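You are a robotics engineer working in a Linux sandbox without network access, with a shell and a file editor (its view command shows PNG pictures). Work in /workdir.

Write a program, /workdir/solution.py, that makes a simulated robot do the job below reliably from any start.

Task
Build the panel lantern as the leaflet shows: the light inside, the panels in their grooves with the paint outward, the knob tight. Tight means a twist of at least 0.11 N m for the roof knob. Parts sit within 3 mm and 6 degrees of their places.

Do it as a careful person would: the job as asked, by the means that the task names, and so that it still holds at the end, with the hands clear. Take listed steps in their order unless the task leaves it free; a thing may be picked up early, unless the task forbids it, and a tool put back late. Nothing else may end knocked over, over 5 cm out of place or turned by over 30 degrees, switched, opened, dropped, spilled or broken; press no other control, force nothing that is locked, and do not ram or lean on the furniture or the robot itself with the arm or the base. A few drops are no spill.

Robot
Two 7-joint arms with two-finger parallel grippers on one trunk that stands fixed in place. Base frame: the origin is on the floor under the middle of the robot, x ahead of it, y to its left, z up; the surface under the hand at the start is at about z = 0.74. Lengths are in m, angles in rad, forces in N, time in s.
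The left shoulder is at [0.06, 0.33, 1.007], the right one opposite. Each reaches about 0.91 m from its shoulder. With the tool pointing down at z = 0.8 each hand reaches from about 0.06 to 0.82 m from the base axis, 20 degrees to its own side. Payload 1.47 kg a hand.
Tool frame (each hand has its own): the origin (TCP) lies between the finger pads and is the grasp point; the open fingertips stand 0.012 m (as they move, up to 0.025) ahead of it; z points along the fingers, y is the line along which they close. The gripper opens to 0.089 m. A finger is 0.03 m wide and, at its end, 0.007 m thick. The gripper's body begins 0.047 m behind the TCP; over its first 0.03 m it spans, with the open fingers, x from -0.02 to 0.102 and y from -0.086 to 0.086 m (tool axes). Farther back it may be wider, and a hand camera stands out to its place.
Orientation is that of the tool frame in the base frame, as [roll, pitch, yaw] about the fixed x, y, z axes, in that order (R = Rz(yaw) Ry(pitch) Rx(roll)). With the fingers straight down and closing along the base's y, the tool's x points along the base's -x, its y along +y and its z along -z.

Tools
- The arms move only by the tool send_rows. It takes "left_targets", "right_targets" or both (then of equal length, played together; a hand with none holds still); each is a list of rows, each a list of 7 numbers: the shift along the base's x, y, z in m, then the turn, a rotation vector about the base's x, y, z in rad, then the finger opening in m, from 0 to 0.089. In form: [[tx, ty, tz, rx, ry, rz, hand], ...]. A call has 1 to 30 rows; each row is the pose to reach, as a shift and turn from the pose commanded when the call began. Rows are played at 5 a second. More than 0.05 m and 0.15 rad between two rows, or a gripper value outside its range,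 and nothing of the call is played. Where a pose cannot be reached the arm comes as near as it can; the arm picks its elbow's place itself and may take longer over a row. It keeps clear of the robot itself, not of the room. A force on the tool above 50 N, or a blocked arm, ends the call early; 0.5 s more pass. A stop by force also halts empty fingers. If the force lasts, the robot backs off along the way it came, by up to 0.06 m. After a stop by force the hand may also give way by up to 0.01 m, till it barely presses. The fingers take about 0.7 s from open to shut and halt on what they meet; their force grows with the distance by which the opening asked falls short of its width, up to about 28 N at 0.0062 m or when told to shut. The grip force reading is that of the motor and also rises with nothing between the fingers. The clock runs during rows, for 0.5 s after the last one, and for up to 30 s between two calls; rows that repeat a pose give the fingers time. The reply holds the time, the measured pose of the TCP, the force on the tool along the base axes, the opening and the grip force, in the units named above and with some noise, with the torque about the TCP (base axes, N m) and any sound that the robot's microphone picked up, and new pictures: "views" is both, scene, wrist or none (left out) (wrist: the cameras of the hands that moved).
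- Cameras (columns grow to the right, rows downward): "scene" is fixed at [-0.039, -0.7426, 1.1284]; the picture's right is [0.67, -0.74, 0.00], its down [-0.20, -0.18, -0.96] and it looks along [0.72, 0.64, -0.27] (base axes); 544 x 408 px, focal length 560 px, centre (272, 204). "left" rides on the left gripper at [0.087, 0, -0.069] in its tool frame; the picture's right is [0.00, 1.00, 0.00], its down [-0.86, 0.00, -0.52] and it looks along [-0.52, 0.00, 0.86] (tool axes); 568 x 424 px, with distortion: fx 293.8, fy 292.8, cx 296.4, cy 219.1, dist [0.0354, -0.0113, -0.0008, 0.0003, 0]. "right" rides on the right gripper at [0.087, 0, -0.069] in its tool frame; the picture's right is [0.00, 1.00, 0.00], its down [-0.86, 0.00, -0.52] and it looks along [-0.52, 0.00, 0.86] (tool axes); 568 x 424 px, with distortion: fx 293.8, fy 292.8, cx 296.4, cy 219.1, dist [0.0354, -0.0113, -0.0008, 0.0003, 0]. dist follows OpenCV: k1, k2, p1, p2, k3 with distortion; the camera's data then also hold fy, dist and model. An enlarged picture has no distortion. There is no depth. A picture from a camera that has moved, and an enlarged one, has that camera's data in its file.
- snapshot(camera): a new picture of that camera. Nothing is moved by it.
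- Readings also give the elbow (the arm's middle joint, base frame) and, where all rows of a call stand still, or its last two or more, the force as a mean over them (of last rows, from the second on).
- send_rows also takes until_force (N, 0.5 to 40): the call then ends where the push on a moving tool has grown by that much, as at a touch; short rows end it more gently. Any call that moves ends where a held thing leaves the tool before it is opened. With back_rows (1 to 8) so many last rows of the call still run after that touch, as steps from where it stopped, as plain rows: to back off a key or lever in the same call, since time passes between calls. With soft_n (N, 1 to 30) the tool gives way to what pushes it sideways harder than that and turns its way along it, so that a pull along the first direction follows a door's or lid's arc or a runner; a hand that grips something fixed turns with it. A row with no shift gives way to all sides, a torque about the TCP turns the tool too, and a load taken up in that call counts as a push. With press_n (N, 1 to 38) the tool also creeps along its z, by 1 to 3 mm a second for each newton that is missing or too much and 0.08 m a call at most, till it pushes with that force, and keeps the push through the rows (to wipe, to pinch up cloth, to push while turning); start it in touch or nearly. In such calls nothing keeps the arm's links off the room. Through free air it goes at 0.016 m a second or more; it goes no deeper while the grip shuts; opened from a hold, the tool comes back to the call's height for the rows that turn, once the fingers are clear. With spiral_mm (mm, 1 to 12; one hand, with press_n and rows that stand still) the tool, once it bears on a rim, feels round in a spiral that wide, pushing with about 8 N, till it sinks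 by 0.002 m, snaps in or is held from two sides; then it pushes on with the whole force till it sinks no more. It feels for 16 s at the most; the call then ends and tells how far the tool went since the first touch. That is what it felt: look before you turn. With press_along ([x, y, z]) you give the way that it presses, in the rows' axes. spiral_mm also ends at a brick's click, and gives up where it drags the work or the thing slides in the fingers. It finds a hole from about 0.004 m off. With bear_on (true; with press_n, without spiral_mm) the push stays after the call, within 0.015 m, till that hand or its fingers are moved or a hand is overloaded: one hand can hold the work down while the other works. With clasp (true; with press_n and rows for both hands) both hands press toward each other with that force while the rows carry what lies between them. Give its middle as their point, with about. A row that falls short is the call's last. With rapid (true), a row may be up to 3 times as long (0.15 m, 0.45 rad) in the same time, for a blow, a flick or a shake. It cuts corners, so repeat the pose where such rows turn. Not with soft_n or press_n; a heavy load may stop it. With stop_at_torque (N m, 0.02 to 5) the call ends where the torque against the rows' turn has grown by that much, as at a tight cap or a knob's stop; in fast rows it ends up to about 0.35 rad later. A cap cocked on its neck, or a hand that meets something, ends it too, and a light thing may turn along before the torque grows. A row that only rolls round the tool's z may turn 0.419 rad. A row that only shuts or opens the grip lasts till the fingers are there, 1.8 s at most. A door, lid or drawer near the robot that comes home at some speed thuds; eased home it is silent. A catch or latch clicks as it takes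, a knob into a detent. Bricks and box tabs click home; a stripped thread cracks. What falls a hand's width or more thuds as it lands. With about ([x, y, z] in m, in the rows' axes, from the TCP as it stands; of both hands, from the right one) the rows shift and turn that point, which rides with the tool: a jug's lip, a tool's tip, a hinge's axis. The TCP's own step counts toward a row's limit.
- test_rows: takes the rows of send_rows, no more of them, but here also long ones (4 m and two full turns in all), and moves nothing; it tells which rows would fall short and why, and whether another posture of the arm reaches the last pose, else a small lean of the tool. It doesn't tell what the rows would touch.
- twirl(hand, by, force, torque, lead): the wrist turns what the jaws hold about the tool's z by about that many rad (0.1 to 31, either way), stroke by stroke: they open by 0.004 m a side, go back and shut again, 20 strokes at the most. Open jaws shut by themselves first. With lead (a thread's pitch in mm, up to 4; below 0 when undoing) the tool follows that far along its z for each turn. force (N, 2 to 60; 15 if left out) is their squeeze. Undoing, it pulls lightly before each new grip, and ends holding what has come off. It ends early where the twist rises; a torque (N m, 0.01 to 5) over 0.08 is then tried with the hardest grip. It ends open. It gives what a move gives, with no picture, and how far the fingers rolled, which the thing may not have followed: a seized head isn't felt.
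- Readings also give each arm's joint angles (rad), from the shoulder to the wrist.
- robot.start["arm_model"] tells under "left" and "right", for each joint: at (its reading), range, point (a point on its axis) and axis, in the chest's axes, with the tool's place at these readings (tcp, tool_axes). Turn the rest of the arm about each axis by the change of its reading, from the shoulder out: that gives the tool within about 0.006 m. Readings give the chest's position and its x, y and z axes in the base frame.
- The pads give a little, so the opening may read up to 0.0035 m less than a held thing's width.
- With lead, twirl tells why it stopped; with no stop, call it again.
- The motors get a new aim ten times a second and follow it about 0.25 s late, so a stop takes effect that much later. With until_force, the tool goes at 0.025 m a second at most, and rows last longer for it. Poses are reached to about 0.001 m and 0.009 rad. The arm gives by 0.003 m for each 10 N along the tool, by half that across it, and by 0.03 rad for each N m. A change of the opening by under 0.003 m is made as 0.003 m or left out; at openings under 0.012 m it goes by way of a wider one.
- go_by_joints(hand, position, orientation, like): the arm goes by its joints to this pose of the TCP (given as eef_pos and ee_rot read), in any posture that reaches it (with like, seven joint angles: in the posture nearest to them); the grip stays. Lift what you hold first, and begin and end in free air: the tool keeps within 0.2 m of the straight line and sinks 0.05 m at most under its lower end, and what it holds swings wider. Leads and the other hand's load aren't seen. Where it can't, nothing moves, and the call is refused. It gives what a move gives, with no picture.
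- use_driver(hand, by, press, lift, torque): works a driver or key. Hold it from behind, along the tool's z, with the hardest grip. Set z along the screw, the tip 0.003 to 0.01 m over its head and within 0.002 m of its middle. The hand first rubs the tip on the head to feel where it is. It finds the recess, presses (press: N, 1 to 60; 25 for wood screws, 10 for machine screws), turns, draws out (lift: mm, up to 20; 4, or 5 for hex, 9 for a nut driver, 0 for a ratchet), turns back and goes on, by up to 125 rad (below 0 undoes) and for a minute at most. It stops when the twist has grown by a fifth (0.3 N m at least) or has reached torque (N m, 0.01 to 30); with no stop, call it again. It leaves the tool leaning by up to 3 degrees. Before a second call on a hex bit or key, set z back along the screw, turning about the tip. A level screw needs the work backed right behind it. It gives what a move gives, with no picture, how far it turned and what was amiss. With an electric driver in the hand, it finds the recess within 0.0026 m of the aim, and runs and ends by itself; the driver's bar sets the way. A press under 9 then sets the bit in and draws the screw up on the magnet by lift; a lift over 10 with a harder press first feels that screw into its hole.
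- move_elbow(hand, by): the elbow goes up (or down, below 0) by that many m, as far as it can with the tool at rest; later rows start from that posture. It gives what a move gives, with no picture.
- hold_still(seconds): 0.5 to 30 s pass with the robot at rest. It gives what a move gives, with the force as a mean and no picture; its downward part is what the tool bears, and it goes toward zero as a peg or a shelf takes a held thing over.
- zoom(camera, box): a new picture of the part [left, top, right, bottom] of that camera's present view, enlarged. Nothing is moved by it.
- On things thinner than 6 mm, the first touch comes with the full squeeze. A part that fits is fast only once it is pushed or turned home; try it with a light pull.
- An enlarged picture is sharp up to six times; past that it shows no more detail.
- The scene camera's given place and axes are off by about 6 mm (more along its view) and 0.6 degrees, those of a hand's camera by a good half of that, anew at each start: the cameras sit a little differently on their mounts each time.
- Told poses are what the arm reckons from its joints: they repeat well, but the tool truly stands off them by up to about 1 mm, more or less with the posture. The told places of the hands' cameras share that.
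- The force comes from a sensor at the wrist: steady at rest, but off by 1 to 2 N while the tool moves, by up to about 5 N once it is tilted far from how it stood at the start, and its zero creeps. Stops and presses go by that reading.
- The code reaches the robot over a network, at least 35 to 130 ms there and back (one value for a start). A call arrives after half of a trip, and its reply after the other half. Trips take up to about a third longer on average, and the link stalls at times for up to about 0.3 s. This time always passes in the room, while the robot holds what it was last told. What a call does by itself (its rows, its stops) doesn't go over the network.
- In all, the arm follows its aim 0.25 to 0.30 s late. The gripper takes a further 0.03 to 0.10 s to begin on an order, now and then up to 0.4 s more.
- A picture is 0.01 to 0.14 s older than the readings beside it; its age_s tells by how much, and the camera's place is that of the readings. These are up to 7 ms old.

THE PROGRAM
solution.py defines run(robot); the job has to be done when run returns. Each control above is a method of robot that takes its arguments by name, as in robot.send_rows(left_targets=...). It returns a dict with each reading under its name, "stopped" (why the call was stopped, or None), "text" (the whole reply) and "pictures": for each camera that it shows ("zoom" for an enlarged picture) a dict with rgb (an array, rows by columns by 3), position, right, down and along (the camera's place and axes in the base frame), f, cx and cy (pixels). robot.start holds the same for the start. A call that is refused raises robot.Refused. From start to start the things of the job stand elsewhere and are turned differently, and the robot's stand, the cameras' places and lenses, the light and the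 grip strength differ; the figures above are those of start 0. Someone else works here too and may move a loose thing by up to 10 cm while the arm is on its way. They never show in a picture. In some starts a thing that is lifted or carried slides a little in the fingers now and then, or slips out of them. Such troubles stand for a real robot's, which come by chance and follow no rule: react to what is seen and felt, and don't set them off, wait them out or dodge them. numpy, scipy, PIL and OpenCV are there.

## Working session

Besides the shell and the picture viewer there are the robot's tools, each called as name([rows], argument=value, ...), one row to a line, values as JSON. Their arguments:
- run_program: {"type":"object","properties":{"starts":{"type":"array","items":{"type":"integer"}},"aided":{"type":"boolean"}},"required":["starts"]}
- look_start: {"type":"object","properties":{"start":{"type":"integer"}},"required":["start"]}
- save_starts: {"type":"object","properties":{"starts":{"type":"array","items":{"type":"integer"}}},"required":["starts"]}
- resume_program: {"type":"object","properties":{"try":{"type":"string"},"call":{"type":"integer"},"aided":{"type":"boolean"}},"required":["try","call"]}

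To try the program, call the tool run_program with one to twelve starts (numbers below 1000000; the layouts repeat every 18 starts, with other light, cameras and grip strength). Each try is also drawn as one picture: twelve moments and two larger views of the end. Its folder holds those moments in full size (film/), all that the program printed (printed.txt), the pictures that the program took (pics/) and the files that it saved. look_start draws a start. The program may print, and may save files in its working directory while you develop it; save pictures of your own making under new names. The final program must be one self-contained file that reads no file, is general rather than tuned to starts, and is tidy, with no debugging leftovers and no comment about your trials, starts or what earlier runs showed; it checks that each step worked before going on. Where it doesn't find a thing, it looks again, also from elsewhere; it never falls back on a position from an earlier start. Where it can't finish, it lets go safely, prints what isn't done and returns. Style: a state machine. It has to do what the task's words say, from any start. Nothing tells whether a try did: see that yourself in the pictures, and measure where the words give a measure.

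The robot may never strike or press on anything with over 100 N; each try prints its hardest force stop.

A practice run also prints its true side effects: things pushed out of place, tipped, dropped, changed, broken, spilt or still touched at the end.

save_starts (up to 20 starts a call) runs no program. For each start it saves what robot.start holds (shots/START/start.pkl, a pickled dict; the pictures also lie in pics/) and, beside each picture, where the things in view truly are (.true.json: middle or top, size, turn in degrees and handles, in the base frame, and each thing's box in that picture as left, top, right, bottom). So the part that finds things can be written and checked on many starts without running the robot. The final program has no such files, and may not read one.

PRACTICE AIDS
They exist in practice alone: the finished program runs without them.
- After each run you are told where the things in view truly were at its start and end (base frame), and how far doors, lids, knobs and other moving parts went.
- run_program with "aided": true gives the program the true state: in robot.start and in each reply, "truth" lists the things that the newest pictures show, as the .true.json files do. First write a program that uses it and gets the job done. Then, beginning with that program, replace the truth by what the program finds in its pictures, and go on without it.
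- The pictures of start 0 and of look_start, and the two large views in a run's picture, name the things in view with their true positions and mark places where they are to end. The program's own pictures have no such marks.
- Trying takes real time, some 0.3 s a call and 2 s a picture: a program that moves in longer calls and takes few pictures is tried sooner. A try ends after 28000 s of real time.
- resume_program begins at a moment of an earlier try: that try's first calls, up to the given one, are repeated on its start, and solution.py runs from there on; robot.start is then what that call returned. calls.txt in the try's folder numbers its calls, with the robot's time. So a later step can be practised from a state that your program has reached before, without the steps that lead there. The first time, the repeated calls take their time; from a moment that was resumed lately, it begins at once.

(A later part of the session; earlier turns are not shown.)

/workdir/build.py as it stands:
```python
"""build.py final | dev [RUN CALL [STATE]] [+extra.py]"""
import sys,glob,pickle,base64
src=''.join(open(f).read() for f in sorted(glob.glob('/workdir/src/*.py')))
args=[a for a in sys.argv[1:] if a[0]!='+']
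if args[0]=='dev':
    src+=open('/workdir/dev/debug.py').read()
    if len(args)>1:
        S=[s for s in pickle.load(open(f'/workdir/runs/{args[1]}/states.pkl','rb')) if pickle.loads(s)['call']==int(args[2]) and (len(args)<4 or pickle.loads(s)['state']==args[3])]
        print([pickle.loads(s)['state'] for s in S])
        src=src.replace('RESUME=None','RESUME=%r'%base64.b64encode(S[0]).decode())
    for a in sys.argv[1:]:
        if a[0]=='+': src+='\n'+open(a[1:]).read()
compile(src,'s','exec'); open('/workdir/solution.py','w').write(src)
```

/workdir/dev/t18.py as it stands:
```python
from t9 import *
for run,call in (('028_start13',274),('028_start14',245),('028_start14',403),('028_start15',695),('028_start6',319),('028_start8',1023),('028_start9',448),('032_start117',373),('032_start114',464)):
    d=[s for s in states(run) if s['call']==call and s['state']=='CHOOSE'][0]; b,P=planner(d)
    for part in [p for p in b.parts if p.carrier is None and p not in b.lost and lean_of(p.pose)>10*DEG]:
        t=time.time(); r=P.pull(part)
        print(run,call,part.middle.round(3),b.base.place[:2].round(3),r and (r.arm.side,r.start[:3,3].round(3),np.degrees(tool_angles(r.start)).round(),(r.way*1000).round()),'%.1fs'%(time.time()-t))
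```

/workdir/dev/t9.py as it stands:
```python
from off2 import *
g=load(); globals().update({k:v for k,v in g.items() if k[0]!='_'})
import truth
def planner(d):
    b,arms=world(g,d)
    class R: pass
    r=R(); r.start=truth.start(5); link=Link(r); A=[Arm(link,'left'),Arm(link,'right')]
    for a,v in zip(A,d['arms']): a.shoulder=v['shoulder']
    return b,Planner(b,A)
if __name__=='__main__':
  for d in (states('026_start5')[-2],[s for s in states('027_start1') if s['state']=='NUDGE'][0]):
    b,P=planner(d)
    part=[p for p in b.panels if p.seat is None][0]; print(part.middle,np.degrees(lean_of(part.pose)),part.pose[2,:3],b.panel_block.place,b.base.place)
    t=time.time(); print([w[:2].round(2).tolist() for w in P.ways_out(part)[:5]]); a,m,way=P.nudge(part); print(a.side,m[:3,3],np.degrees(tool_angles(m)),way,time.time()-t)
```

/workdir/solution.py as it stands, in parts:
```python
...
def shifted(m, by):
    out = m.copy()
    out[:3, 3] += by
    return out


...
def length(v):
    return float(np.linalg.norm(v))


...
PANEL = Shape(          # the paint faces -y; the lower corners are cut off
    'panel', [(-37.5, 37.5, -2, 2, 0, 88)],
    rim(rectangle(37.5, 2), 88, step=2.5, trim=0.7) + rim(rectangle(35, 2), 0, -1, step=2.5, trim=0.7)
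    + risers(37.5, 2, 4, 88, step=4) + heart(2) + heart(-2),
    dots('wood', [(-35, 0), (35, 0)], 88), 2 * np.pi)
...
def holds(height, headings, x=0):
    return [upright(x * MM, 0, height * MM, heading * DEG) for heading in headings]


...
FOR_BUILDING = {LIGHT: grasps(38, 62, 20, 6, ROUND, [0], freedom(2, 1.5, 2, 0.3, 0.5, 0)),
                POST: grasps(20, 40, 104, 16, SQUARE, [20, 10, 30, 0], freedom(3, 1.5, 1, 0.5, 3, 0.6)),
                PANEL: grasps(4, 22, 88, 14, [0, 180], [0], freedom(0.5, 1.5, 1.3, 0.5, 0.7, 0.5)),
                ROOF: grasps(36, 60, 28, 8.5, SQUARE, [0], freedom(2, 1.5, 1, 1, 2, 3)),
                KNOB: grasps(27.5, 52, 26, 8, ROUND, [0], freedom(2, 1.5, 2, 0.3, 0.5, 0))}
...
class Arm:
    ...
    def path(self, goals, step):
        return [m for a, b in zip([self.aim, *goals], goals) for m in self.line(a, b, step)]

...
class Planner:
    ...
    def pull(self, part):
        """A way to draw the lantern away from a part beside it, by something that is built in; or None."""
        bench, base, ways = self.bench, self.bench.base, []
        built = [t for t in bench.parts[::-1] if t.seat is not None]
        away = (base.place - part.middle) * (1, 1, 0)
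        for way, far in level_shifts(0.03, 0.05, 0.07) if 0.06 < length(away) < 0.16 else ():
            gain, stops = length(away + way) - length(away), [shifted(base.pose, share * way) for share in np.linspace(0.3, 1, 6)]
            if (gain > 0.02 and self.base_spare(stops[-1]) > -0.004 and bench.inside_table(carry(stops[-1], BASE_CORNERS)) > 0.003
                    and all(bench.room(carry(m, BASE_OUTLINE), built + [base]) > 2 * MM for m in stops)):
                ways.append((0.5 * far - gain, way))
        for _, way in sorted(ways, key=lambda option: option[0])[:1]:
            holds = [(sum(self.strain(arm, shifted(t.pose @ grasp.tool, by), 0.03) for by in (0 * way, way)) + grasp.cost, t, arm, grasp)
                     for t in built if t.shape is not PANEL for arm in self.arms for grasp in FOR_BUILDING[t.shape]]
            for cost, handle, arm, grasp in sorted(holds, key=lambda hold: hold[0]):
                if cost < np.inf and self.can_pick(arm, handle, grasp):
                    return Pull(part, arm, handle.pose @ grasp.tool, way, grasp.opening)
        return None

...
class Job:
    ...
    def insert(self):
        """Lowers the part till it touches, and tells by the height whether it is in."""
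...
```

```bash
cd /workdir; cp -r src /tmp/src_bak7; cat > /tmp/e20.py <<'EOF'
import sys; sys.path.insert(0,'dev'); from ed import *
cut(P,"            holds = [(sum(self.strain(arm, shifted(t.pose @ grasp.tool, by), 0.03)","            for cost, handle, arm, grasp in sorted(holds",
"""            holds = []
            for handle, arm in itertools.product((t for t in built if t.shape is not PANEL), self.arms):
                for grasp in FOR_BUILDING[handle.shape]:
                    m = handle.pose @ grasp.tool
                    askew = 1 - abs(m[:3, 1] @ way) / length(way)       # it tips less if a pad's face draws it
                    strain = self.strain(arm, m, 0.03) + self.strain(arm, shifted(m, way), 0.03)
                    holds.append((strain + grasp.cost + 2 * askew, handle, arm, grasp))
""")
EOF
python3 /tmp/e20.py; python3 build.py final; python3 -m pyflakes solution.py 2>/dev/null | head; wc solution.py; cd dev; timeout 200 python3 t18.py 2>&1 | tail -12
```

```text
  2140  14281 113157 solution.py
028_start13 274 [ 0.668 -0.042  0.753] [ 0.555 -0.07 ] ('right', array([ 0.591, -0.117,  0.844]), array([-5., 20., -0.]), array([-19., -46.,   0.])) 0.1s
028_start14 245 [0.527 0.092 0.754] [ 0.508 -0.018] ('left', array([0.552, 0.02 , 0.843]), array([-6., 21.,  0.]), array([ -0., -30.,   0.])) 0.1s
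028_start14 403 [0.506 0.115 0.741] [ 0.507 -0.018] ('left', array([0.552, 0.02 , 0.845]), array([-7., 20.,  0.]), array([ -0., -70.,   0.])) 0.1s
028_start15 695 [0.541 0.049 0.764] [ 0.553 -0.071] ('left', array([ 0.599, -0.035,  0.844]), array([-9., 20.,  0.]), array([-27., -65.,   0.])) 0.1s
028_start6 319 [0.609 0.094 0.756] [ 0.589 -0.019] ('left', array([0.635, 0.017, 0.844]), array([-8., 20., -0.]), array([-27., -65.,   0.])) 0.1s
028_start8 1023 [0.711 0.042 0.754] [ 0.609 -0.008] ('right', array([ 0.663, -0.032,  0.844]), array([25., 20.,  0.]), array([-65., -27.,   0.])) 0.5s
028_start9 448 [0.686 0.079 0.754] [ 0.608 -0.011] ('right', array([ 0.659, -0.041,  0.844]), array([16., 20., -0.]), array([-49., -49.,   0.])) 0.3s
032_start117 373 [0.544 0.077 0.755] [ 0.61  -0.009] ('right', array([ 0.661, -0.038,  0.844]), array([17., 20., -0.]), array([-19., -46.,   0.])) 0.1s
032_start117 373 [0.726 0.003 0.742] [ 0.61  -0.009] ('left', array([ 0.58 , -0.06 ,  0.845]), array([-73.,  20.,   0.]), array([-49., -49.,   0.])) 0.1s
032_start114 464 [ 0.694 -0.014  0.756] [ 0.587 -0.022] ('right', array([ 0.587, -0.022,  0.886]), array([81.,  0.,  0.]), array([-70.,   0.,   0.])) 0.1s
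```

run_program(starts=[200,201,202,203,204,205,206,207,208,209,210,211], aided=false)

```text
start 200: the program ran to its end; ended at 1216 s after 725 calls; force stops 0; side effects: none; picture: runs/037_start200/film.png
truly, at the start (base frame, m): lantern base middle [0.643, -0.03, 0.751], turned -66.0 degrees; battery tea light middle [0.625, 0.255, 0.758], turned 122.0 degrees; grooved post middle [0.663, -0.207, 0.806], turned -91.0 degrees; grooved post middle [0.662, -0.267, 0.806], turned 89.0 degrees; grooved post middle [0.723, -0.208, 0.806], turned -1.0 degrees; grooved post middle [0.722, -0.268, 0.806], turned 179.0 degrees; poured panel middle [0.564, 0.13, 0.792], turned -94.0 degrees; poured panel middle [0.611, 0.127, 0.792], turned -94.0 degrees; poured panel middle [0.654, 0.124, 0.792], turned -94.0 degrees; poured panel middle [0.701, 0.121, 0.792], turned -94.0 degrees; lantern roof middle [0.552, -0.272, 0.76], turned 88.0 degrees; roof knob middle [0.632, -0.414, 0.754], turned 172.0 degrees; slotted block middle [0.632, 0.125, 0.751], turned -94.0 degrees; lantern leaflet middle [0.869, 0.018, 0.873], turned -93.0 degrees
truly, at the end (base frame, m): lantern base middle [0.589, -0.034, 0.751], turned -64.0 degrees; battery tea light middle [0.588, -0.033, 0.774], turned 86.0 degrees; grooved post middle [0.531, -0.013, 0.806], turned -64.0 degrees; grooved post middle [0.609, 0.023, 0.806], turned -155.0 degrees; grooved post middle [0.646, -0.054, 0.806], turned 116.0 degrees; grooved post middle [0.568, -0.091, 0.806], turned 25.0 degrees; poured panel middle [0.57, 0.006, 0.806], turned -154.0 degrees; poured panel middle [0.55, -0.051, 0.806], turned -65.0 degrees; poured panel middle [0.607, -0.073, 0.806],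 turned 26.0 degrees; poured panel middle [0.627, -0.015, 0.806], turned 116.0 degrees; lantern roof middle [0.589, -0.033, 0.872], turned -154.0 degrees; roof knob middle [0.589, -0.033, 0.895], turned -162.0 degrees
ALIGN: the right hand did not arrive: out of reach
ALIGN: the panel does not go in
CHOOSE: the panel is not where it was
The lantern is built.

start 201: the program ran to its end; ended at 922 s after 475 calls; force stops 0; side effects: none; picture: runs/037_start201/film.png
truly, at the start (base frame, m): lantern base middle [0.574, -0.025, 0.751], turned 171.0 degrees; battery tea light middle [0.723, 0.277, 0.758], turned 86.0 degrees; grooved post middle [0.633, -0.183, 0.806], turned -90.0 degrees; grooved post middle [0.633, -0.243, 0.806], turned 90.0 degrees; grooved post middle [0.693, -0.183, 0.806], turned 0.0 degrees; grooved post middle [0.693, -0.243, 0.806], turned -180.0 degrees; poured panel middle [0.499, 0.188, 0.792], turned -102.0 degrees; poured panel middle [0.545, 0.178, 0.792], turned -102.0 degrees; poured panel middle [0.587, 0.169, 0.792], turned -102.0 degrees; poured panel middle [0.633, 0.16, 0.792], turned -102.0 degrees; lantern roof middle [0.565, -0.362, 0.76], turned -14.0 degrees; roof knob middle [0.729, -0.324, 0.754], turned 134.0 degrees; slotted block middle [0.566, 0.174, 0.751], turned -102.0 degrees; post block middle [0.663, -0.213, 0.752], turned -90.0 degrees
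truly, at the end (base frame, m): lantern base middle [0.576, -0.029, 0.751], turned 164.0 degrees; battery tea light middle [0.575, -0.029, 0.774], turned 39.0 degrees; grooved post middle [0.547, 0.025, 0.806], turned -106.0 degrees; grooved post middle [0.629, 0.0, 0.806], turned 164.0 degrees; grooved post middle [0.605, -0.082, 0.806], turned 74.0 degrees; grooved post middle [0.522, -0.057, 0.806], turned -16.0 degrees; poured panel middle [0.588, 0.013, 0.806], turned 163.0 degrees; poured panel middle [0.534, -0.016, 0.806], turned -107.0 degrees; poured panel middle [0.563, -0.07, 0.806], turned -17.0 degrees; poured panel middle [0.617, -0.041, 0.806], turned 73.0 degrees; lantern roof middle [0.575, -0.028, 0.872], turned -16.0 degrees; roof knob middle [0.575, -0.028, 0.895], turned 148.0 degrees
PICK: the roof is not where it was
ALIGN: the right hand did not arrive: stopped in row 4 (right hand): the held thing left the tool; the commanded pose is now the measured one
The lantern is built.

start 202: the program ran to its end; ended at 967 s after 515 calls; force stops 0; side effects: none; picture: runs/037_start202/film.png
truly, at the start (base frame, m): lantern base middle [0.698, -0.075, 0.751], turned -70.0 degrees; battery tea light middle [0.524, 0.0, 0.758], turned 5.0 degrees; grooved post middle [0.706, -0.298, 0.806], turned -87.0 degrees; grooved post middle [0.709, -0.358, 0.806], turned 93.0 degrees; grooved post middle [0.766, -0.295, 0.806], turned 3.0 degrees; grooved post middle [0.769, -0.354, 0.806], turned -177.0 degrees; poured panel middle [0.635, 0.147, 0.792], turned -103.0 degrees; poured panel middle [0.681, 0.137, 0.792], turned -103.0 degrees; poured panel middle [0.722, 0.127, 0.792], turned -103.0 degrees; poured panel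 middle [0.768, 0.117, 0.792], turned -103.0 degrees; lantern roof middle [0.586, -0.309, 0.76], turned -87.0 degrees; roof knob middle [0.502, -0.149, 0.754], turned 77.0 degrees; peg board middle [0.668, 0.665, 0.753], turned -90.0 degrees
truly, at the end (base frame, m): lantern base middle [0.606, -0.015, 0.751], turned -67.0 degrees; battery tea light middle [0.605, -0.015, 0.774], turned 28.0 degrees; grooved post middle [0.629, 0.041, 0.806], turned -157.0 degrees; grooved post middle [0.549, 0.008, 0.806], turned -67.0 degrees; grooved post middle [0.583, -0.072, 0.806], turned 23.0 degrees; grooved post middle [0.662, -0.038, 0.806], turned 113.0 degrees; poured panel middle [0.59, 0.025, 0.806], turned -158.0 degrees; poured panel middle [0.566, -0.031, 0.806], turned -68.0 degrees; poured panel middle [0.623, -0.055, 0.806], turned 22.0 degrees; poured panel middle [0.646, 0.001, 0.806], turned 112.0 degrees; lantern roof middle [0.606, -0.016, 0.872], turned -67.0 degrees; roof knob middle [0.606, -0.016, 0.895], turned 99.0 degrees
PICK: the light is not where it was
The lantern is built.

start 203: the program ran to its end; ended at 734 s after 349 calls; force stops 0; side effects: none; picture: runs/037_start203/film.png
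truly, at the start (base frame, m): lantern base middle [0.601, -0.025, 0.751], turned 39.0 degrees; battery tea light middle [0.747, 0.016, 0.758], turned -132.0 degrees; grooved post middle [0.657, -0.255, 0.806], turned -83.0 degrees; grooved post middle [0.664, -0.314, 0.806], turned 97.0 degrees; grooved post middle [0.717, -0.248, 0.806], turned 7.0 degrees; grooved post middle [0.724, -0.307, 0.806], turned -173.0 degrees; poured panel middle [0.557, 0.193, 0.792], turned -97.0 degrees; poured panel middle [0.604, 0.187, 0.792], turned -97.0 degrees; poured panel middle [0.646, 0.182, 0.792], turned -97.0 degrees; poured panel middle [0.693, 0.176, 0.792], turned -97.0 degrees; lantern roof middle [0.524, -0.356, 0.76], turned 118.0 degrees; roof knob middle [0.557, -0.204, 0.754], turned -72.0 degrees; slotted block middle [0.625, 0.185, 0.751], turned -97.0 degrees; drying rack middle [-0.06, -0.698, 0.879], turned 180.0 degrees
truly, at the end (base frame, m): lantern base middle [0.592, -0.017, 0.751], turned 33.0 degrees; battery tea light middle [0.592, -0.017, 0.774], turned -158.0 degrees; grooved post middle [0.605, 0.043, 0.806], turned -146.0 degrees; grooved post middle [0.533, -0.005, 0.806], turned -57.0 degrees; grooved post middle [0.58, -0.077, 0.806], turned 34.0 degrees; grooved post middle [0.652, -0.03, 0.806], turned 124.0 degrees; poured panel middle [0.569, 0.019, 0.806], turned -146.0 degrees; poured panel middle [0.556, -0.04, 0.806], turned -57.0 degrees; poured panel middle [0.616, -0.053, 0.806], turned 34.0 degrees; poured panel middle [0.628, 0.007, 0.806], turned 123.0 degrees; lantern roof middle [0.593, -0.017, 0.872], turned 123.0 degrees; roof knob middle [0.593, -0.017, 0.895], turned -38.0 degrees
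The lantern is built.

start 204: the program ran to its end; ended at 948 s after 474 calls; force stops 0; side effects: none; picture: runs/037_start204/film.png
truly, at the start (base frame, m): lantern base middle [0.605, -0.035, 0.751], turned -99.0 degrees; battery tea light middle [0.466, 0.024, 0.758], turned -72.0 degrees; grooved post middle [0.699, -0.201, 0.806], turned -109.0 degrees; grooved post middle [0.679, -0.258, 0.806], turned 71.0 degrees; grooved post middle [0.755, -0.22, 0.806], turned -19.0 degrees; grooved post middle [0.736, -0.277, 0.806], turned 161.0 degrees; poured panel middle [0.527, 0.148, 0.792], turned -72.0 degrees; poured panel middle [0.572, 0.163, 0.792], turned -72.0 degrees; poured panel middle [0.613, 0.176, 0.792], turned -72.0 degrees; poured panel middle [0.657, 0.191, 0.792], turned -72.0 degrees; lantern roof middle [0.546, -0.288, 0.76], turned 62.0 degrees; roof knob middle [0.721, -0.083, 0.754], turned -58.0 degrees; slotted block middle [0.592, 0.169, 0.751], turned -72.0 degrees
truly, at the end (base frame, m): lantern base middle [0.596, -0.029, 0.751], turned -102.0 degrees; battery tea light middle [0.597, -0.028, 0.774], turned -85.0 degrees; grooved post middle [0.564, 0.023, 0.806], turned -103.0 degrees; grooved post middle [0.648, 0.004, 0.806], turned 167.0 degrees; grooved post middle [0.629, -0.08, 0.806], turned 78.0 degrees; grooved post middle [0.545, -0.061, 0.806], turned -13.0 degrees; poured panel middle [0.607, 0.013, 0.806], turned 167.0 degrees; poured panel middle [0.554, -0.019, 0.806], turned -103.0 degrees; poured panel middle [0.587, -0.071, 0.806], turned -13.0 degrees; poured panel middle [0.639, -0.038, 0.806], turned 77.0 degrees; lantern roof middle [0.596, -0.029, 0.872], turned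 77.0 degrees; roof knob middle [0.596, -0.029, 0.895], turned -70.0 degrees
DRAG: the base does not slide
PICK: the right hand did not arrive: stopped in row 4 (right hand): the held thing left the tool; the commanded pose is now the measured one
The lantern is built.

start 205: the program ran to its end; ended at 741 s after 386 calls; force stops 0; side effects: none; picture: runs/037_start205/film.png
truly, at the start (base frame, m): lantern base middle [0.681, -0.02, 0.751], turned 11.0 degrees; battery tea light middle [0.507, 0.06, 0.758], turned 95.0 degrees; grooved post middle [0.673, -0.191, 0.806], turned -90.0 degrees; grooved post middle [0.673, -0.251, 0.806], turned 90.0 degrees; grooved post middle [0.733, -0.19, 0.806], turned 0.0 degrees; grooved post middle [0.733, -0.25, 0.806], turned -180.0 degrees; poured panel middle [0.549, 0.215, 0.792], turned -118.0 degrees; poured panel middle [0.591, 0.193, 0.792], turned -118.0 degrees; poured panel middle [0.629, 0.174, 0.792], turned -118.0 degrees; poured panel middle [0.671, 0.152, 0.792], turned -118.0 degrees; lantern roof middle [0.527, -0.326, 0.76], turned 132.0 degrees; roof knob middle [0.603, -0.155, 0.754], turned -156.0 degrees; slotted block middle [0.61, 0.183, 0.751], turned -118.0 degrees
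truly, at the end (base frame, m): lantern base middle [0.611, -0.007, 0.751], turned 18.0 degrees; battery tea light middle [0.61, -0.006, 0.774], turned 83.0 degrees; grooved post middle [0.557, 0.021, 0.806], turned -72.0 degrees; grooved post middle [0.639, 0.048, 0.806], turned -162.0 degrees; grooved post middle [0.665, -0.034, 0.806], turned 108.0 degrees; grooved post middle [0.583, -0.061, 0.806], turned 18.0 degrees; poured panel middle [0.598, 0.035, 0.806], turned -162.0 degrees; poured panel middle [0.57, -0.019, 0.806], turned -73.0 degrees; poured panel middle [0.624, -0.048, 0.806], turned 18.0 degrees; poured panel middle [0.652, 0.007, 0.806], turned 108.0 degrees; lantern roof middle [0.611, -0.006, 0.872], turned 108.0 degrees; roof knob middle [0.611, -0.006, 0.895], turned -167.0 degrees
The lantern is built.

start 206: the program ran to its end; ended at 834 s after 442 calls; force stops 0; side effects: none; picture: runs/037_start206/film.png
truly, at the start (base frame, m): lantern base middle [0.664, -0.064, 0.751], turned 115.0 degrees; battery tea light middle [0.5, -0.096, 0.758], turned -17.0 degrees; grooved post middle [0.675, -0.222, 0.806], turned -86.0 degrees; grooved post middle [0.679, -0.282, 0.806], turned 94.0 degrees; grooved post middle [0.735, -0.218, 0.806], turned 4.0 degrees; grooved post middle [0.739, -0.278, 0.806], turned -176.0 degrees; poured panel middle [0.572, 0.19, 0.792], turned -120.0 degrees; poured panel middle [0.613, 0.167, 0.792], turned -120.0 degrees; poured panel middle [0.65, 0.145, 0.792], turned -120.0 degrees; poured panel middle [0.691, 0.122, 0.792], turned -120.0 degrees; lantern roof middle [0.548, -0.361, 0.76], turned -119.0 degrees; roof knob middle [0.816, -0.411, 0.754], turned 58.0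 degrees; slotted block middle [0.632, 0.156, 0.751], turned -120.0 degrees; drying rack middle [-0.06, -0.698, 0.879], turned 180.0 degrees
truly, at the end (base frame, m): lantern base middle [0.602, -0.013, 0.751], turned 110.0 degrees; battery tea light middle [0.601, -0.014, 0.774], turned -27.0 degrees; grooved post middle [0.547, 0.013, 0.806], turned -70.0 degrees; grooved post middle [0.628, 0.042, 0.806], turned -160.0 degrees; grooved post middle [0.656, -0.039, 0.806], turned 110.0 degrees; grooved post middle [0.576, -0.068, 0.806], turned 20.0 degrees; poured panel middle [0.587, 0.027, 0.806], turned -161.0 degrees; poured panel middle [0.561, -0.027, 0.806], turned -71.0 degrees; poured panel middle [0.616, -0.054, 0.806], turned 19.0 degrees; poured panel middle [0.642, 0.001, 0.806], turned 109.0 degrees; lantern roof middle [0.602, -0.013, 0.872], turned -70.0 degrees; roof knob middle [0.602, -0.013, 0.895], turned 48.0 degrees
PICK: the roof is not where it was
The lantern is built.

start 207: the program ran to its end; ended at 705 s after 337 calls; force stops 0; side effects: none; picture: runs/037_start207/film.png
truly, at the start (base frame, m): lantern base middle [0.629, -0.02, 0.751], turned -168.0 degrees; battery tea light middle [0.479, 0.265, 0.758], turned -89.0 degrees; grooved post middle [0.608, -0.225, 0.806], turned -79.0 degrees; grooved post middle [0.619, -0.284, 0.806], turned 101.0 degrees; grooved post middle [0.667, -0.214, 0.806], turned 11.0 degrees; grooved post middle [0.678, -0.273, 0.806], turned -169.0 degrees; poured panel middle [0.576, 0.14, 0.792], turned -67.0 degrees; poured panel middle [0.62, 0.158, 0.792], turned -67.0 degrees; poured panel middle [0.659, 0.175, 0.792], turned -67.0 degrees; poured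 panel middle [0.703, 0.193, 0.792], turned -67.0 degrees; lantern roof middle [0.489, -0.316, 0.76], turned 93.0 degrees; roof knob middle [0.663, -0.399, 0.754], turned -88.0 degrees; post block middle [0.643, -0.249, 0.752], turned -79.0 degrees; peg board middle [0.618, 0.715, 0.753], turned -90.0 degrees
truly, at the end (base frame, m): lantern base middle [0.609, -0.004, 0.751], turned -164.0 degrees; battery tea light middle [0.608, -0.004, 0.774], turned -133.0 degrees; grooved post middle [0.639, 0.049, 0.806], turned -164.0 degrees; grooved post middle [0.556, 0.026, 0.806], turned -74.0 degrees; grooved post middle [0.579, -0.057, 0.806], turned 16.0 degrees; grooved post middle [0.662, -0.034, 0.806], turned 106.0 degrees; poured panel middle [0.598, 0.038, 0.806], turned -165.0 degrees; poured panel middle [0.567, -0.016, 0.806], turned -75.0 degrees; poured panel middle [0.621, -0.046, 0.806], turned 16.0 degrees; poured panel middle [0.651, 0.007, 0.806], turned 105.0 degrees; lantern roof middle [0.609, -0.004, 0.872], turned 105.0 degrees; roof knob middle [0.609, -0.004, 0.895], turned -72.0 degrees
The lantern is built.

start 208: the program ran to its end; ended at 797 s after 419 calls; force stops 0; side effects: none; picture: runs/037_start208/film.png
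truly, at the start (base frame, m): lantern base middle [0.652, -0.023, 0.751], turned -109.0 degrees; battery tea light middle [0.478, 0.125, 0.758], turned -147.0 degrees; grooved post middle [0.66, -0.208, 0.806], turned -85.0 degrees; grooved post middle [0.665, -0.268, 0.806], turned 95.0 degrees; grooved post middle [0.72, -0.203, 0.806], turned 5.0 degrees; grooved post middle [0.725, -0.263, 0.806], turned -175.0 degrees; poured panel middle [0.595, 0.15, 0.792], turned -98.0 degrees; poured panel middle [0.642, 0.143, 0.792], turned -98.0 degrees; poured panel middle [0.685, 0.137, 0.792], turned -98.0 degrees; poured panel middle [0.731, 0.13, 0.792], turned -98.0 degrees; lantern roof middle [0.521, -0.246, 0.76], turned 16.0 degrees; roof knob middle [0.753, -0.35, 0.754], turned 25.0 degrees; post block middle [0.692, -0.236, 0.752], turned -85.0 degrees; slotted block middle [0.663, 0.14, 0.751], turned -98.0 degrees
truly, at the end (base frame, m): lantern base middle [0.6, 0.004, 0.751], turned -119.0 degrees; battery tea light middle [0.599, 0.004, 0.774], turned -146.0 degrees; grooved post middle [0.583, 0.063, 0.806], turned -118.0 degrees; grooved post middle [0.658, 0.021, 0.806], turned 151.0 degrees; grooved post middle [0.616, -0.054, 0.806], turned 61.0 degrees; grooved post middle [0.541, -0.012, 0.806], turned -29.0 degrees; poured panel middle [0.621, 0.042, 0.806], turned 151.0 degrees; poured panel middle [0.562, 0.025, 0.806], turned -119.0 degrees; poured panel middle [0.579, -0.034, 0.806], turned -29.0 degrees; poured panel middle [0.637, -0.017, 0.806], turned 61.0 degrees; lantern roof middle [0.6, 0.004, 0.872], turned 62.0 degrees; roof knob middle [0.6, 0.004, 0.895], turned 55.0 degrees
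The lantern is built.

start 209: the program ran to its end; ended at 791 s after 426 calls; force stops 0; side effects: none; picture: runs/037_start209/film.png
truly, at the start (base frame, m): lantern base middle [0.55, 0.006, 0.751], turned -79.0 degrees; battery tea light middle [0.59, 0.259, 0.758], turned 178.0 degrees; grooved post middle [0.657, -0.17, 0.806], turned -88.0 degrees; grooved post middle [0.659, -0.23, 0.806], turned 92.0 degrees; grooved post middle [0.717, -0.168, 0.806], turned 2.0 degrees; grooved post middle [0.719, -0.228, 0.806], turned -178.0 degrees; poured panel middle [0.504, 0.166, 0.792], turned -94.0 degrees; poured panel middle [0.551, 0.163, 0.792], turned -94.0 degrees; poured panel middle [0.593, 0.16, 0.792], turned -94.0 degrees; poured panel middle [0.641, 0.157, 0.792], turned -94.0 degrees; lantern roof middle [0.571, -0.392, 0.76], turned 5.0 degrees; roof knob middle [0.658, -0.093, 0.754], turned 75.0 degrees; slotted block middle [0.572, 0.162, 0.751], turned -94.0 degrees
truly, at the end (base frame, m): lantern base middle [0.549, 0.007, 0.751], turned -86.0 degrees; battery tea light middle [0.549, 0.006, 0.774], turned 93.0 degrees; grooved post middle [0.503, 0.047, 0.806], turned -86.0 degrees; grooved post middle [0.589, 0.053, 0.806], turned -176.0 degrees; grooved post middle [0.595, -0.033, 0.806], turned 94.0 degrees; grooved post middle [0.509, -0.039, 0.806], turned 5.0 degrees; poured panel middle [0.546, 0.05, 0.806], turned -176.0 degrees; poured panel middle [0.506, 0.004, 0.806], turned -86.0 degrees; poured panel middle [0.552, -0.037, 0.806], turned 4.0 degrees; poured panel middle [0.592, 0.01, 0.806], turned 94.0 degrees; lantern roof middle [0.549, 0.007, 0.872], turned 5.0 degrees; roof knob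 middle [0.549, 0.007, 0.895], turned 110.0 degrees
The lantern is built.

start 210: the program ran to its end; ended at 887 s after 447 calls; force stops 0; side effects: none; picture: runs/037_start210/film.png
truly, at the start (base frame, m): lantern base middle [0.651, -0.071, 0.751], turned -82.0 degrees; battery tea light middle [0.524, 0.01, 0.758], turned -82.0 degrees; grooved post middle [0.721, -0.196, 0.806], turned -93.0 degrees; grooved post middle [0.718, -0.256, 0.806], turned 87.0 degrees; grooved post middle [0.781, -0.2, 0.806], turned -3.0 degrees; grooved post middle [0.778, -0.259, 0.806], turned 177.0 degrees; poured panel middle [0.613, 0.136, 0.792], turned -117.0 degrees; poured panel middle [0.655, 0.115, 0.792], turned -117.0 degrees; poured panel middle [0.693, 0.096, 0.792], turned -117.0 degrees; poured panel middle [0.735, 0.075, 0.792], turned -117.0 degrees; lantern roof middle [0.559, -0.419, 0.76], turned -123.0 degrees; roof knob middle [0.743, -0.412, 0.754], turned -36.0 degrees; post block middle [0.75, -0.228, 0.752], turned -93.0 degrees; lantern leaflet middle [0.935, -0.018, 0.873], turned -86.0 degrees; slotted block middle [0.674, 0.106, 0.751], turned -117.0 degrees
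truly, at the end (base frame, m): lantern base middle [0.593, -0.036, 0.751], turned -71.0 degrees; battery tea light middle [0.592, -0.036, 0.774], turned -153.0 degrees; grooved post middle [0.539, -0.01, 0.806], turned -71.0 degrees; grooved post middle [0.62, 0.018, 0.806], turned -161.0 degrees; grooved post middle [0.648, -0.063, 0.806], turned 110.0 degrees; grooved post middle [0.567, -0.091, 0.806], turned 20.0 degrees; poured panel middle [0.579, 0.005, 0.806], turned -161.0 degrees; poured panel middle [0.552, -0.05, 0.806], turned -71.0 degrees; poured panel middle [0.607, -0.077, 0.806], turned 19.0 degrees; poured panel middle [0.634, -0.022, 0.806], turned 109.0 degrees; lantern roof middle [0.593, -0.036, 0.872], turned -70.0 degrees; roof knob middle [0.593, -0.036, 0.895], turned -16.0 degrees
The lantern is built.

start 211: the program ran to its end; ended at 930 s after 508 calls; force stops 0; side effects: none; picture: runs/037_start211/film.png
truly, at the start (base frame, m): lantern base middle [0.567, -0.204, 0.751], turned -20.0 degrees; battery tea light middle [0.611, 0.225, 0.758], turned 18.0 degrees; grooved post middle [0.699, -0.232, 0.806], turned -81.0 degrees; grooved post middle [0.709, -0.292, 0.806], turned 99.0 degrees; grooved post middle [0.758, -0.223, 0.806], turned 9.0 degrees; grooved post middle [0.768, -0.282, 0.806], turned -171.0 degrees; poured panel middle [0.607, 0.113, 0.792], turned -122.0 degrees; poured panel middle [0.646, 0.087, 0.792], turned -122.0 degrees; poured panel middle [0.683, 0.064, 0.792], turned -122.0 degrees; poured panel middle [0.723, 0.039, 0.792], turned -122.0 degrees; lantern roof middle [0.613, -0.47, 0.76], turned 7.0 degrees; roof knob middle [0.619, -0.33, 0.754], turned -112.0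 degrees; slotted block middle [0.665, 0.076, 0.751], turned -122.0 degrees
truly, at the end (base frame, m): lantern base middle [0.549, -0.075, 0.751], turned -6.0 degrees; battery tea light middle [0.549, -0.075, 0.774], turned -18.0 degrees; grooved post middle [0.597, -0.037, 0.806], turned 174.0 degrees; grooved post middle [0.511, -0.028, 0.806], turned -95.0 degrees; grooved post middle [0.501, -0.113, 0.806], turned -6.0 degrees; grooved post middle [0.587, -0.123, 0.806], turned 84.0 degrees; poured panel middle [0.554, -0.032, 0.806], turned 174.0 degrees; poured panel middle [0.506, -0.071, 0.806], turned -96.0 degrees; poured panel middle [0.544, -0.118, 0.806], turned -6.0 degrees; poured panel middle [0.592, -0.08, 0.806], turned 83.0 degrees; lantern roof middle [0.549, -0.075, 0.872], turned -6.0 degrees; roof knob middle [0.549, -0.075, 0.895], turned -89.0 degrees
The lantern is built.
```

```bash
cd /workdir; cp solution.py /tmp/solution_037.py; ls runs/037_start200; cat runs/037_start200/printed.txt; head -c 1500 runs/037_start200/calls.txt; ls runs/037_start200/pics | wc -l
```

```text
calls.txt
film
film.png
pics
printed.txt
solution.py
ALIGN: the right hand did not arrive: out of reach
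ALIGN: the panel does not go in
CHOOSE: the panel is not where it was
The lantern is built.
1 4.3 s go_by_joints
2 5.3 s send_rows
3 5.3 s snapshot
4 8.5 s go_by_joints
5 9.5 s send_rows
6 9.5 s snapshot
7 12.8 s send_rows
8 15.3 s send_rows
9 15.4 s zoom
10 17.7 s send_rows
11 17.8 s zoom
12 20.0 s send_rows
13 20.1 s zoom
14 24.8 s send_rows
15 24.9 s zoom
16 27.3 s send_rows
17 27.3 s zoom
18 31.8 s send_rows
19 35.7 s send_rows
20 35.8 s zoom
21 38.2 s send_rows
22 38.2 s zoom
23 40.5 s send_rows
24 40.6 s zoom
25 45.4 s send_rows
26 45.4 s zoom
27 47.8 s send_rows
28 47.8 s zoom
29 55.0 s send_rows
30 59.2 s send_rows
31 63.4 s send_rows
32 63.5 s zoom
33 68.9 s send_rows
34 72.3 s send_rows
35 73.5 s send_rows
36 75.7 s send_rows
37 75.7 s snapshot
38 79.3 s send_rows
39 81.8 s send_rows
40 81.9 s zoom
41 83.8 s send_rows
42 88.4 s send_rows
43 88.5 s zoom
44 90.7 s send_rows
45 91.9 s send_rows
46 93.3 s send_rows
47 96.9 s send_rows
48 96.9 s zoom
49 102.6 s send_rows
50 102.7 s zoom
51 103.9 s send_rows
52 105.1 s send_rows
53 106.3 s send_rows
54 107.5 s send_rows
55 108.7 s send_rows
56 108.8 s zoom
57 110.0 s send_rows
58 111.2 s send_rows
59 112.4 s send_rows
60 113.6 s send_rows
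61 113.7 s zoom
62 115.9 s send_rows
63 117.2 s send_rows
64 118.3 s send_rows
65 119.8 s send_rows
66 122.3 s send_rows
67 122.4 s zoom
68 126.3 s send_rows
69 129.1 s send_rows
70 129.1 s zoom
71 129.2 s zoom
72 130.5 s send_rows
73 132.3 s send_rows
74 132.5 s zoom
75 134.7 s send_rows
76 135.9 s send_rows
77 137.3 s send_rows
78 142.1 s send_rows
79 142.2 s zoom
80 147.9 s 332
```

View /workdir/runs/037_start200/film.png

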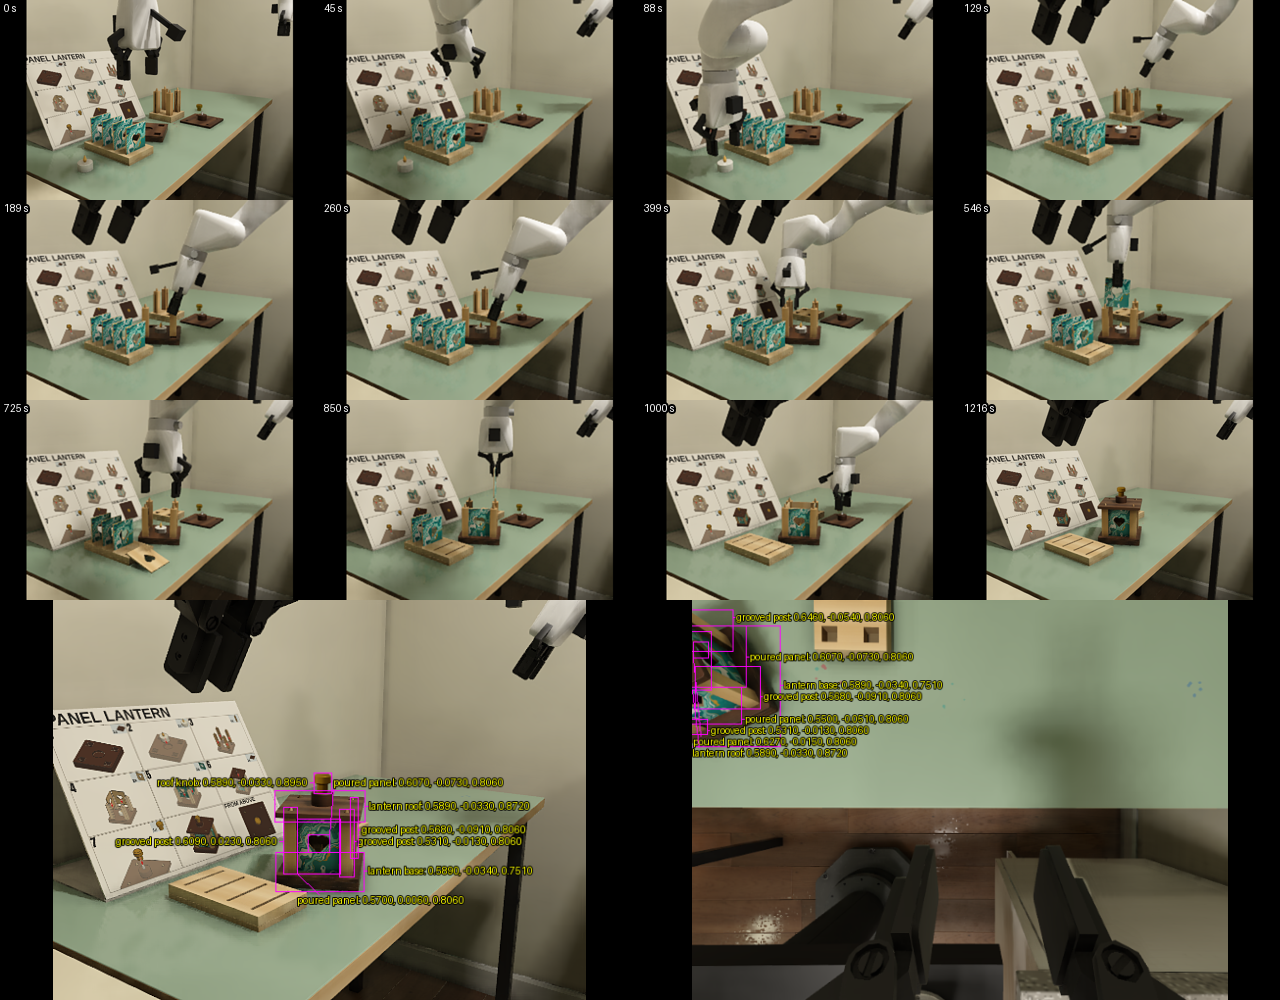

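```bash
cd /workdir; cat > chk.py <<'EOF'
"""chk.py < pasted 'truly, at the end' line: checks the geometry"""
import sys,re,numpy as np
for line in sys.stdin:
    it=[(n.strip(),np.array(eval(p)),float(a)) for n,p,a in re.findall(r'([a-z ]+) middle (\[[^\]]*\]), turned ([-\d.]+)',line)]
    if not it: continue
    b=[i for i in it if i[0].endswith('base')][0]; out=[]
    for n,p,a in it:
        d=(p-b[1])*1000; r=np.hypot(*d[:2]); ang=np.degrees(np.arctan2(d[1],d[0]))
        if 'panel' in n: out.append(f'pan r{r:.0f} z{d[2]:.0f} out{(a-90-ang+180)%360-180:.0f}')
        elif 'post' in n: out.append(f'po r{r:.0f} z{d[2]:.0f} g{(a+225-ang+180)%360-180:.0f}')
        elif 'base' not in n: out.append(f'{n.split()[-1]} r{r:.0f} z{d[2]:.0f}')
    print(' | '.join(out))
EOF
python3 build.py dev; sed -n 1,200p dev/debug.py | head -150
```

```text
# ================= development only
import pickle, base64, traceback, sys
_LOG=open('log.txt','w'); _J=[None]; _N=[0]; _SH=[0]; _SNAP=[]; _TRUTH=[None]; _FITS=[]
def log(*a):
    j=_J[0]; print('%3d %6.1f'%(_N[0],j.link.readings['time_s'] if j else 0),*a,file=_LOG,flush=True)
def _p(m,ref=None):
    if ref is not None: m=inverse(ref)@m
    return '(%.2f %.2f %.2f | %.2f %.2f %.2f)'%(*(m[:3,3]*1000),*np.degrees(Rotation.from_matrix(m[:3,:3]).as_rotvec()))
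_call=Link.call
def call(self,name,**kw):
    r=_call(self,name,**kw); _N[0]+=1
    if r.get('truth'): _TRUTH[0]=r['truth']
    if name not in('zoom','snapshot'):
        side=kw.get('hand') or ('left' if 'left_targets' in kw else 'right')
        a=_J[0].arms[side=='right']; m=a.pose; q=a.reading('joint angles')
        o={k:v for k,v in kw.items() if 'targets' not in k and k not in('position','orientation','like','hand')}
        log('  ',name[:4],side[0],len(kw.get(side+'_targets',[])),' '.join('%s=%s'%(k[:7],v) for k,v in o.items()),'at %.1f %.1f %.1f'%tuple(m[:3,3]*1000),'h/t/r %.1f %.1f %.1f'%tuple(np.degrees(tool_angles(m))),'F',a.reading('contact_force'),'Tz',a.reading('ft_torque')[2],'gap %.1f'%(a.gap*1000),'q3 %.1f q5 %.1f q6 %.1f/%.1f q7 %.1f/%.1f'%(q[2],q[4],q[5],a.posture(m)[2],q[6],a.posture(m)[1]),('STOP '+r['stopped'][11:70]) if r['stopped'] else '')
        if name=='twirl' or 'press_n' in kw or 'stop_at_torque' in kw: log('     ',' ; '.join(l for l in r['text'].split('\n') if not l.startswith(('left_','right_','chest','time_s')))[:400])
        for k,v in r.items():
            if 'sound' in k and v: log('   SOUND',v)
    return r
Link.call=call
_shot=Shot.__init__
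def shot_init(self,picture,arm):
    _shot(self,picture,arm); self.n=_N[0]; self.marks={}
    _flush(); _FITS.append(self)
Shot.__init__=shot_init
def _flush():
    for s in _FITS[-3:]:
        if not s.marks or getattr(s,'drawn',None)==list(map(id,s.marks.values())): continue
        k=2; im=cv2.resize(s.rgb[...,::-1].astype(np.uint8),None,fx=k,fy=k,interpolation=cv2.INTER_CUBIC)
        for px in s.marks.values():
            for p in px: cv2.circle(im,tuple(np.round(((p+.5)*k-.5)*16).astype(int).tolist()),16,(0,0,255),-1,cv2.LINE_AA,4)
        cv2.putText(im,str(s.n),(5,25),0,.8,(255,255,255),2)
        cv2.imwrite('ov_%03d.jpg'%s.n,im,[1,85]); s.drawn=list(map(id,s.marks.values()))
    del _FITS[:-3]
_NAMES={'base':'lantern base','roof':'lantern roof','post block':'post block','panel block':'slotted block','light':'battery tea light','knob':'roof knob','post':'grooved post','panel':'poured panel'}
def _vs(shape,m):
    T=_TRUTH[0]
    if not T: return ''
    if isinstance(T,dict): T=T.get('things',sum((v if isinstance(v,list) else v.get('things',[]) for v in T.values() if isinstance(v,(list,dict))),[]))
    c=carry(m,(0,0,0.0145 if shape is KNOB else shape.height/2)); T=[t for t in T if t['name']==_NAMES.get(shape.name)]
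    if not T: return 'T?'
    t=min(T,key=lambda t:length(t['centre']-c))
    return 'T %.1f %.1f %.1f y%.0f t%s'%(*((t['centre']-c)*1000),np.degrees(wrap(t['yaw']*DEG-yaw_of(m),shape.period or 1e-6)),t['tilt'])
_QUIET=[0]; _bf=best_fit
def best_fit(shots,shape,guesses,*a):
    guesses=list(guesses); _QUIET[0]=1
    try: r=_bf(shots,shape,guesses,*a)
    finally: _QUIET[0]=0
    if sys._getframe(2).f_code.co_name!='find' or r.share>0.6: log('    fit',shape.name,[s.n for s in shots],'share %.2f n %d'%(r.share,r.count),'d',_p(r.pose,guesses[0]),'at %.1f %.1f %.1f'%tuple(r.pose[:3,3]*1000),_vs(shape,r.pose))
    return r
_loc=Bench.locate
def locate(self,part,shots,cloud,hunches):
    merit,m=_loc(self,part,shots,cloud,hunches)
    log('    LOCATE',part.shape.name,'merit %.2f cloud %d'%(merit,len(cloud)),*(('mid %.0f %.0f %.0f lean %.0f'%(*(carry(m,part.shape.middle)*1000),lean_of(m)/DEG),_vs(part.shape,m)) if m is not None else ())); return merit,m
Bench.locate=locate
_fit=fit
def fit(shots,shape,guess,slack=ON_TABLE,things=(),*a,**kw):
    r=_fit(shots,shape,guess,slack,things,*a,**kw)
    if not _QUIET[0] and sys._getframe(1).f_code.co_name!='judge': log('    fit',shape.name,[s.n for s in shots],'share %.2f n %d'%(r.share,r.count),'d',_p(r.pose,guess),'at %.1f %.1f %.1f'%tuple(r.pose[:3,3]*1000),('mount '+_p(shots[0].arm.mount)) if 'mount_slack' in kw else '',_vs(shape,r.pose))
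    for s in shots:
        key=(shape.name,tuple(np.round(r.pose[:2,3]/0.03)))
        if r.share>=getattr(s,'best',{}).get(key,0):
            s.best={**getattr(s,'best',{}),key:r.share}
            s.marks[key]=s.project(carry(r.pose,visible_edges(s,shape,r.pose,things)[0]))
    return r
def _dump(j):
    T=j.bench.all+j.arms; ix=lambda t:None if t is None else T.index(t); m=j.move
    mv=lambda m:m and dict(vars(m),part=ix(m.part),arm=ix(m.arm),host=ix(m.host),grasp=tuple(m.grasp),then=mv(m.then))
    return dict(call=_N[0],state=j.state.name,things=[(ix(t.carrier),t.local.copy(),t in j.bench.lost) for t in j.bench.all],seats=[t.seat for t in j.bench.all],fallen=[ix(t) for t in j.bench.fallen],table=j.bench.table,
        arms=[{k:v for k,v in vars(a).items() if k!='link'} for a in j.arms],
        origins=[t.origin for t in j.bench.all],move=mv(m))
def _restore(robot,d):
    class R: start=dict(robot.start,**{'arm_model':{s:dict(point=[[0,0,0]]) for s in('left','right')},'pictures':{s:dict(f=1,cx=0,cy=0,rgb=np.zeros((2,2,3)),position=[0,0,0],right=[1,0,0],down=[0,1,0],along=[0,0,1]) for s in('left','right')}})
    j=Job(R); j.link.robot=robot; T=j.bench.all+j.arms; ob=lambda i:None if i is None else T[i]
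    j.bench.lost=set(); j.bench.table=d['table']; j.state=State[d['state']]
    for t,(c,l,lost) in zip(j.bench.all,d['things']):
        t.carrier,t.local=ob(c),l
        if lost: j.bench.lost.add(t)
    for t,s in zip(j.bench.all,d['seats']): t.seat=s
    j.bench.fallen={T[i] for i in d.get('fallen',[])}
    for a,v in zip(j.arms,d['arms']):
        vars(a).update(v)
        if length((a.aim-a.pose)[:3,3])>0.003: print('aim differs',a.side,a.aim[:3,3],a.pose[:3,3]); a.aim=a.pose
    def mv(m):
        if not m: return None
        r=Move(ob(m['part']),ob(m['arm']),Grasp(*m['grasp']),ob(m['host']),m['seat'],m['entry'],mv(m.get('then')))
        vars(r).update({k:v for k,v in m.items() if k not in('part','arm','host','grasp','then')}); return r
    j.move=mv(d['move'])
    for t,o in zip(j.bench.all,d.get('origins',[])): t.origin=o
    _N[0]=d['call']; return j
def _wrap(name):
    f=getattr(Job,name)
    def g(self):
        _SNAP.append(pickle.dumps(_dump(self))); pickle.dump(_SNAP,open('states.pkl','wb'))
        m=self.move
        log(name.upper(),''.join(s.name for s in self.open_steps()[:1]),('%s %s try %d'%(m.arm.side,m.part.shape.name,m.tries)) if m else '')
        try:
            r=f(self); m=self.move
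            if name=='choose' and m: log('   PLAN',m.part.shape.name,'lean %.0f'%(lean_of(m.part.pose)/DEG),'to',m.host.shape.name if m.host else 'hand %s then %s'%(m.then.arm.side,m.then.host.shape.name) if m.then else 'table lean %.0f'%(lean_of(m.seat)/DEG),'w %.0f ov %.0f'%(m.grasp.width*1000,m.grasp.overlap*1000))
            return r
        except Trouble as t: log('TROUBLE',t); raise
        finally: _flush()
    setattr(Job,name,g)
for _s in State:
    if _s is not State.END: _wrap(_s.name.lower())
_LEFT=[None]; _feel=Arm.feel
def feel(self,*a,**k):
    r=_feel(self,*a,**k); m=_J[0].move
    if m and m.goal is not None: _LEFT[0]=_J[0].height_left()
    return r
Arm.feel=feel
_ins=Job.insert
def _insert(self):
    m=self.move; a=m.arm; f=m.part.shape.skin[m.part.shape.skin[:,2]==0]; T=m.goal@m.part.local
    off=carry(inverse(T),carry(m.part.pose,f))-f
    _LEFT[0]=None; r=_ins(self); log('RESULT',m.part.shape.name,'try',m.tries,r.name,'off x %.2f..%.2f y %.2f..%.2f'%tuple(1000*v for v in(off[:,0].min(),off[:,0].max(),off[:,1].min(),off[:,1].max())),'left %.1f'%(_LEFT[0]*1000)); return r
Job.insert=_insert
RESUME=None
import time; _T0=time.time()
_pa=paint_ahead
def paint_ahead(shot,m,things):
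    s=shot.sample
    def smp(im,px,*a):
        r=s(im,px,*a); log('    PAINT bare %.2f n %d eye %.3f'%(r.mean(),r.size,carry(inverse(m),shot.eye[:3,3])[1])); return r
    shot.sample=smp
    try: r=_pa(shot,m,things); log('    PAINT',_vs(PANEL,r)); return r
    finally: del shot.sample
def run(robot):
    j=_J[0]=_restore(robot,pickle.loads(base64.b64decode(RESUME))) if RESUME else Job(robot)
    try: j.run()
    except Exception: log(traceback.format_exc()); print(traceback.format_exc()[-600:])
    import time; log('END real %.0f cpu %.0f'%(time.time()-_T0,time.process_time()))
```

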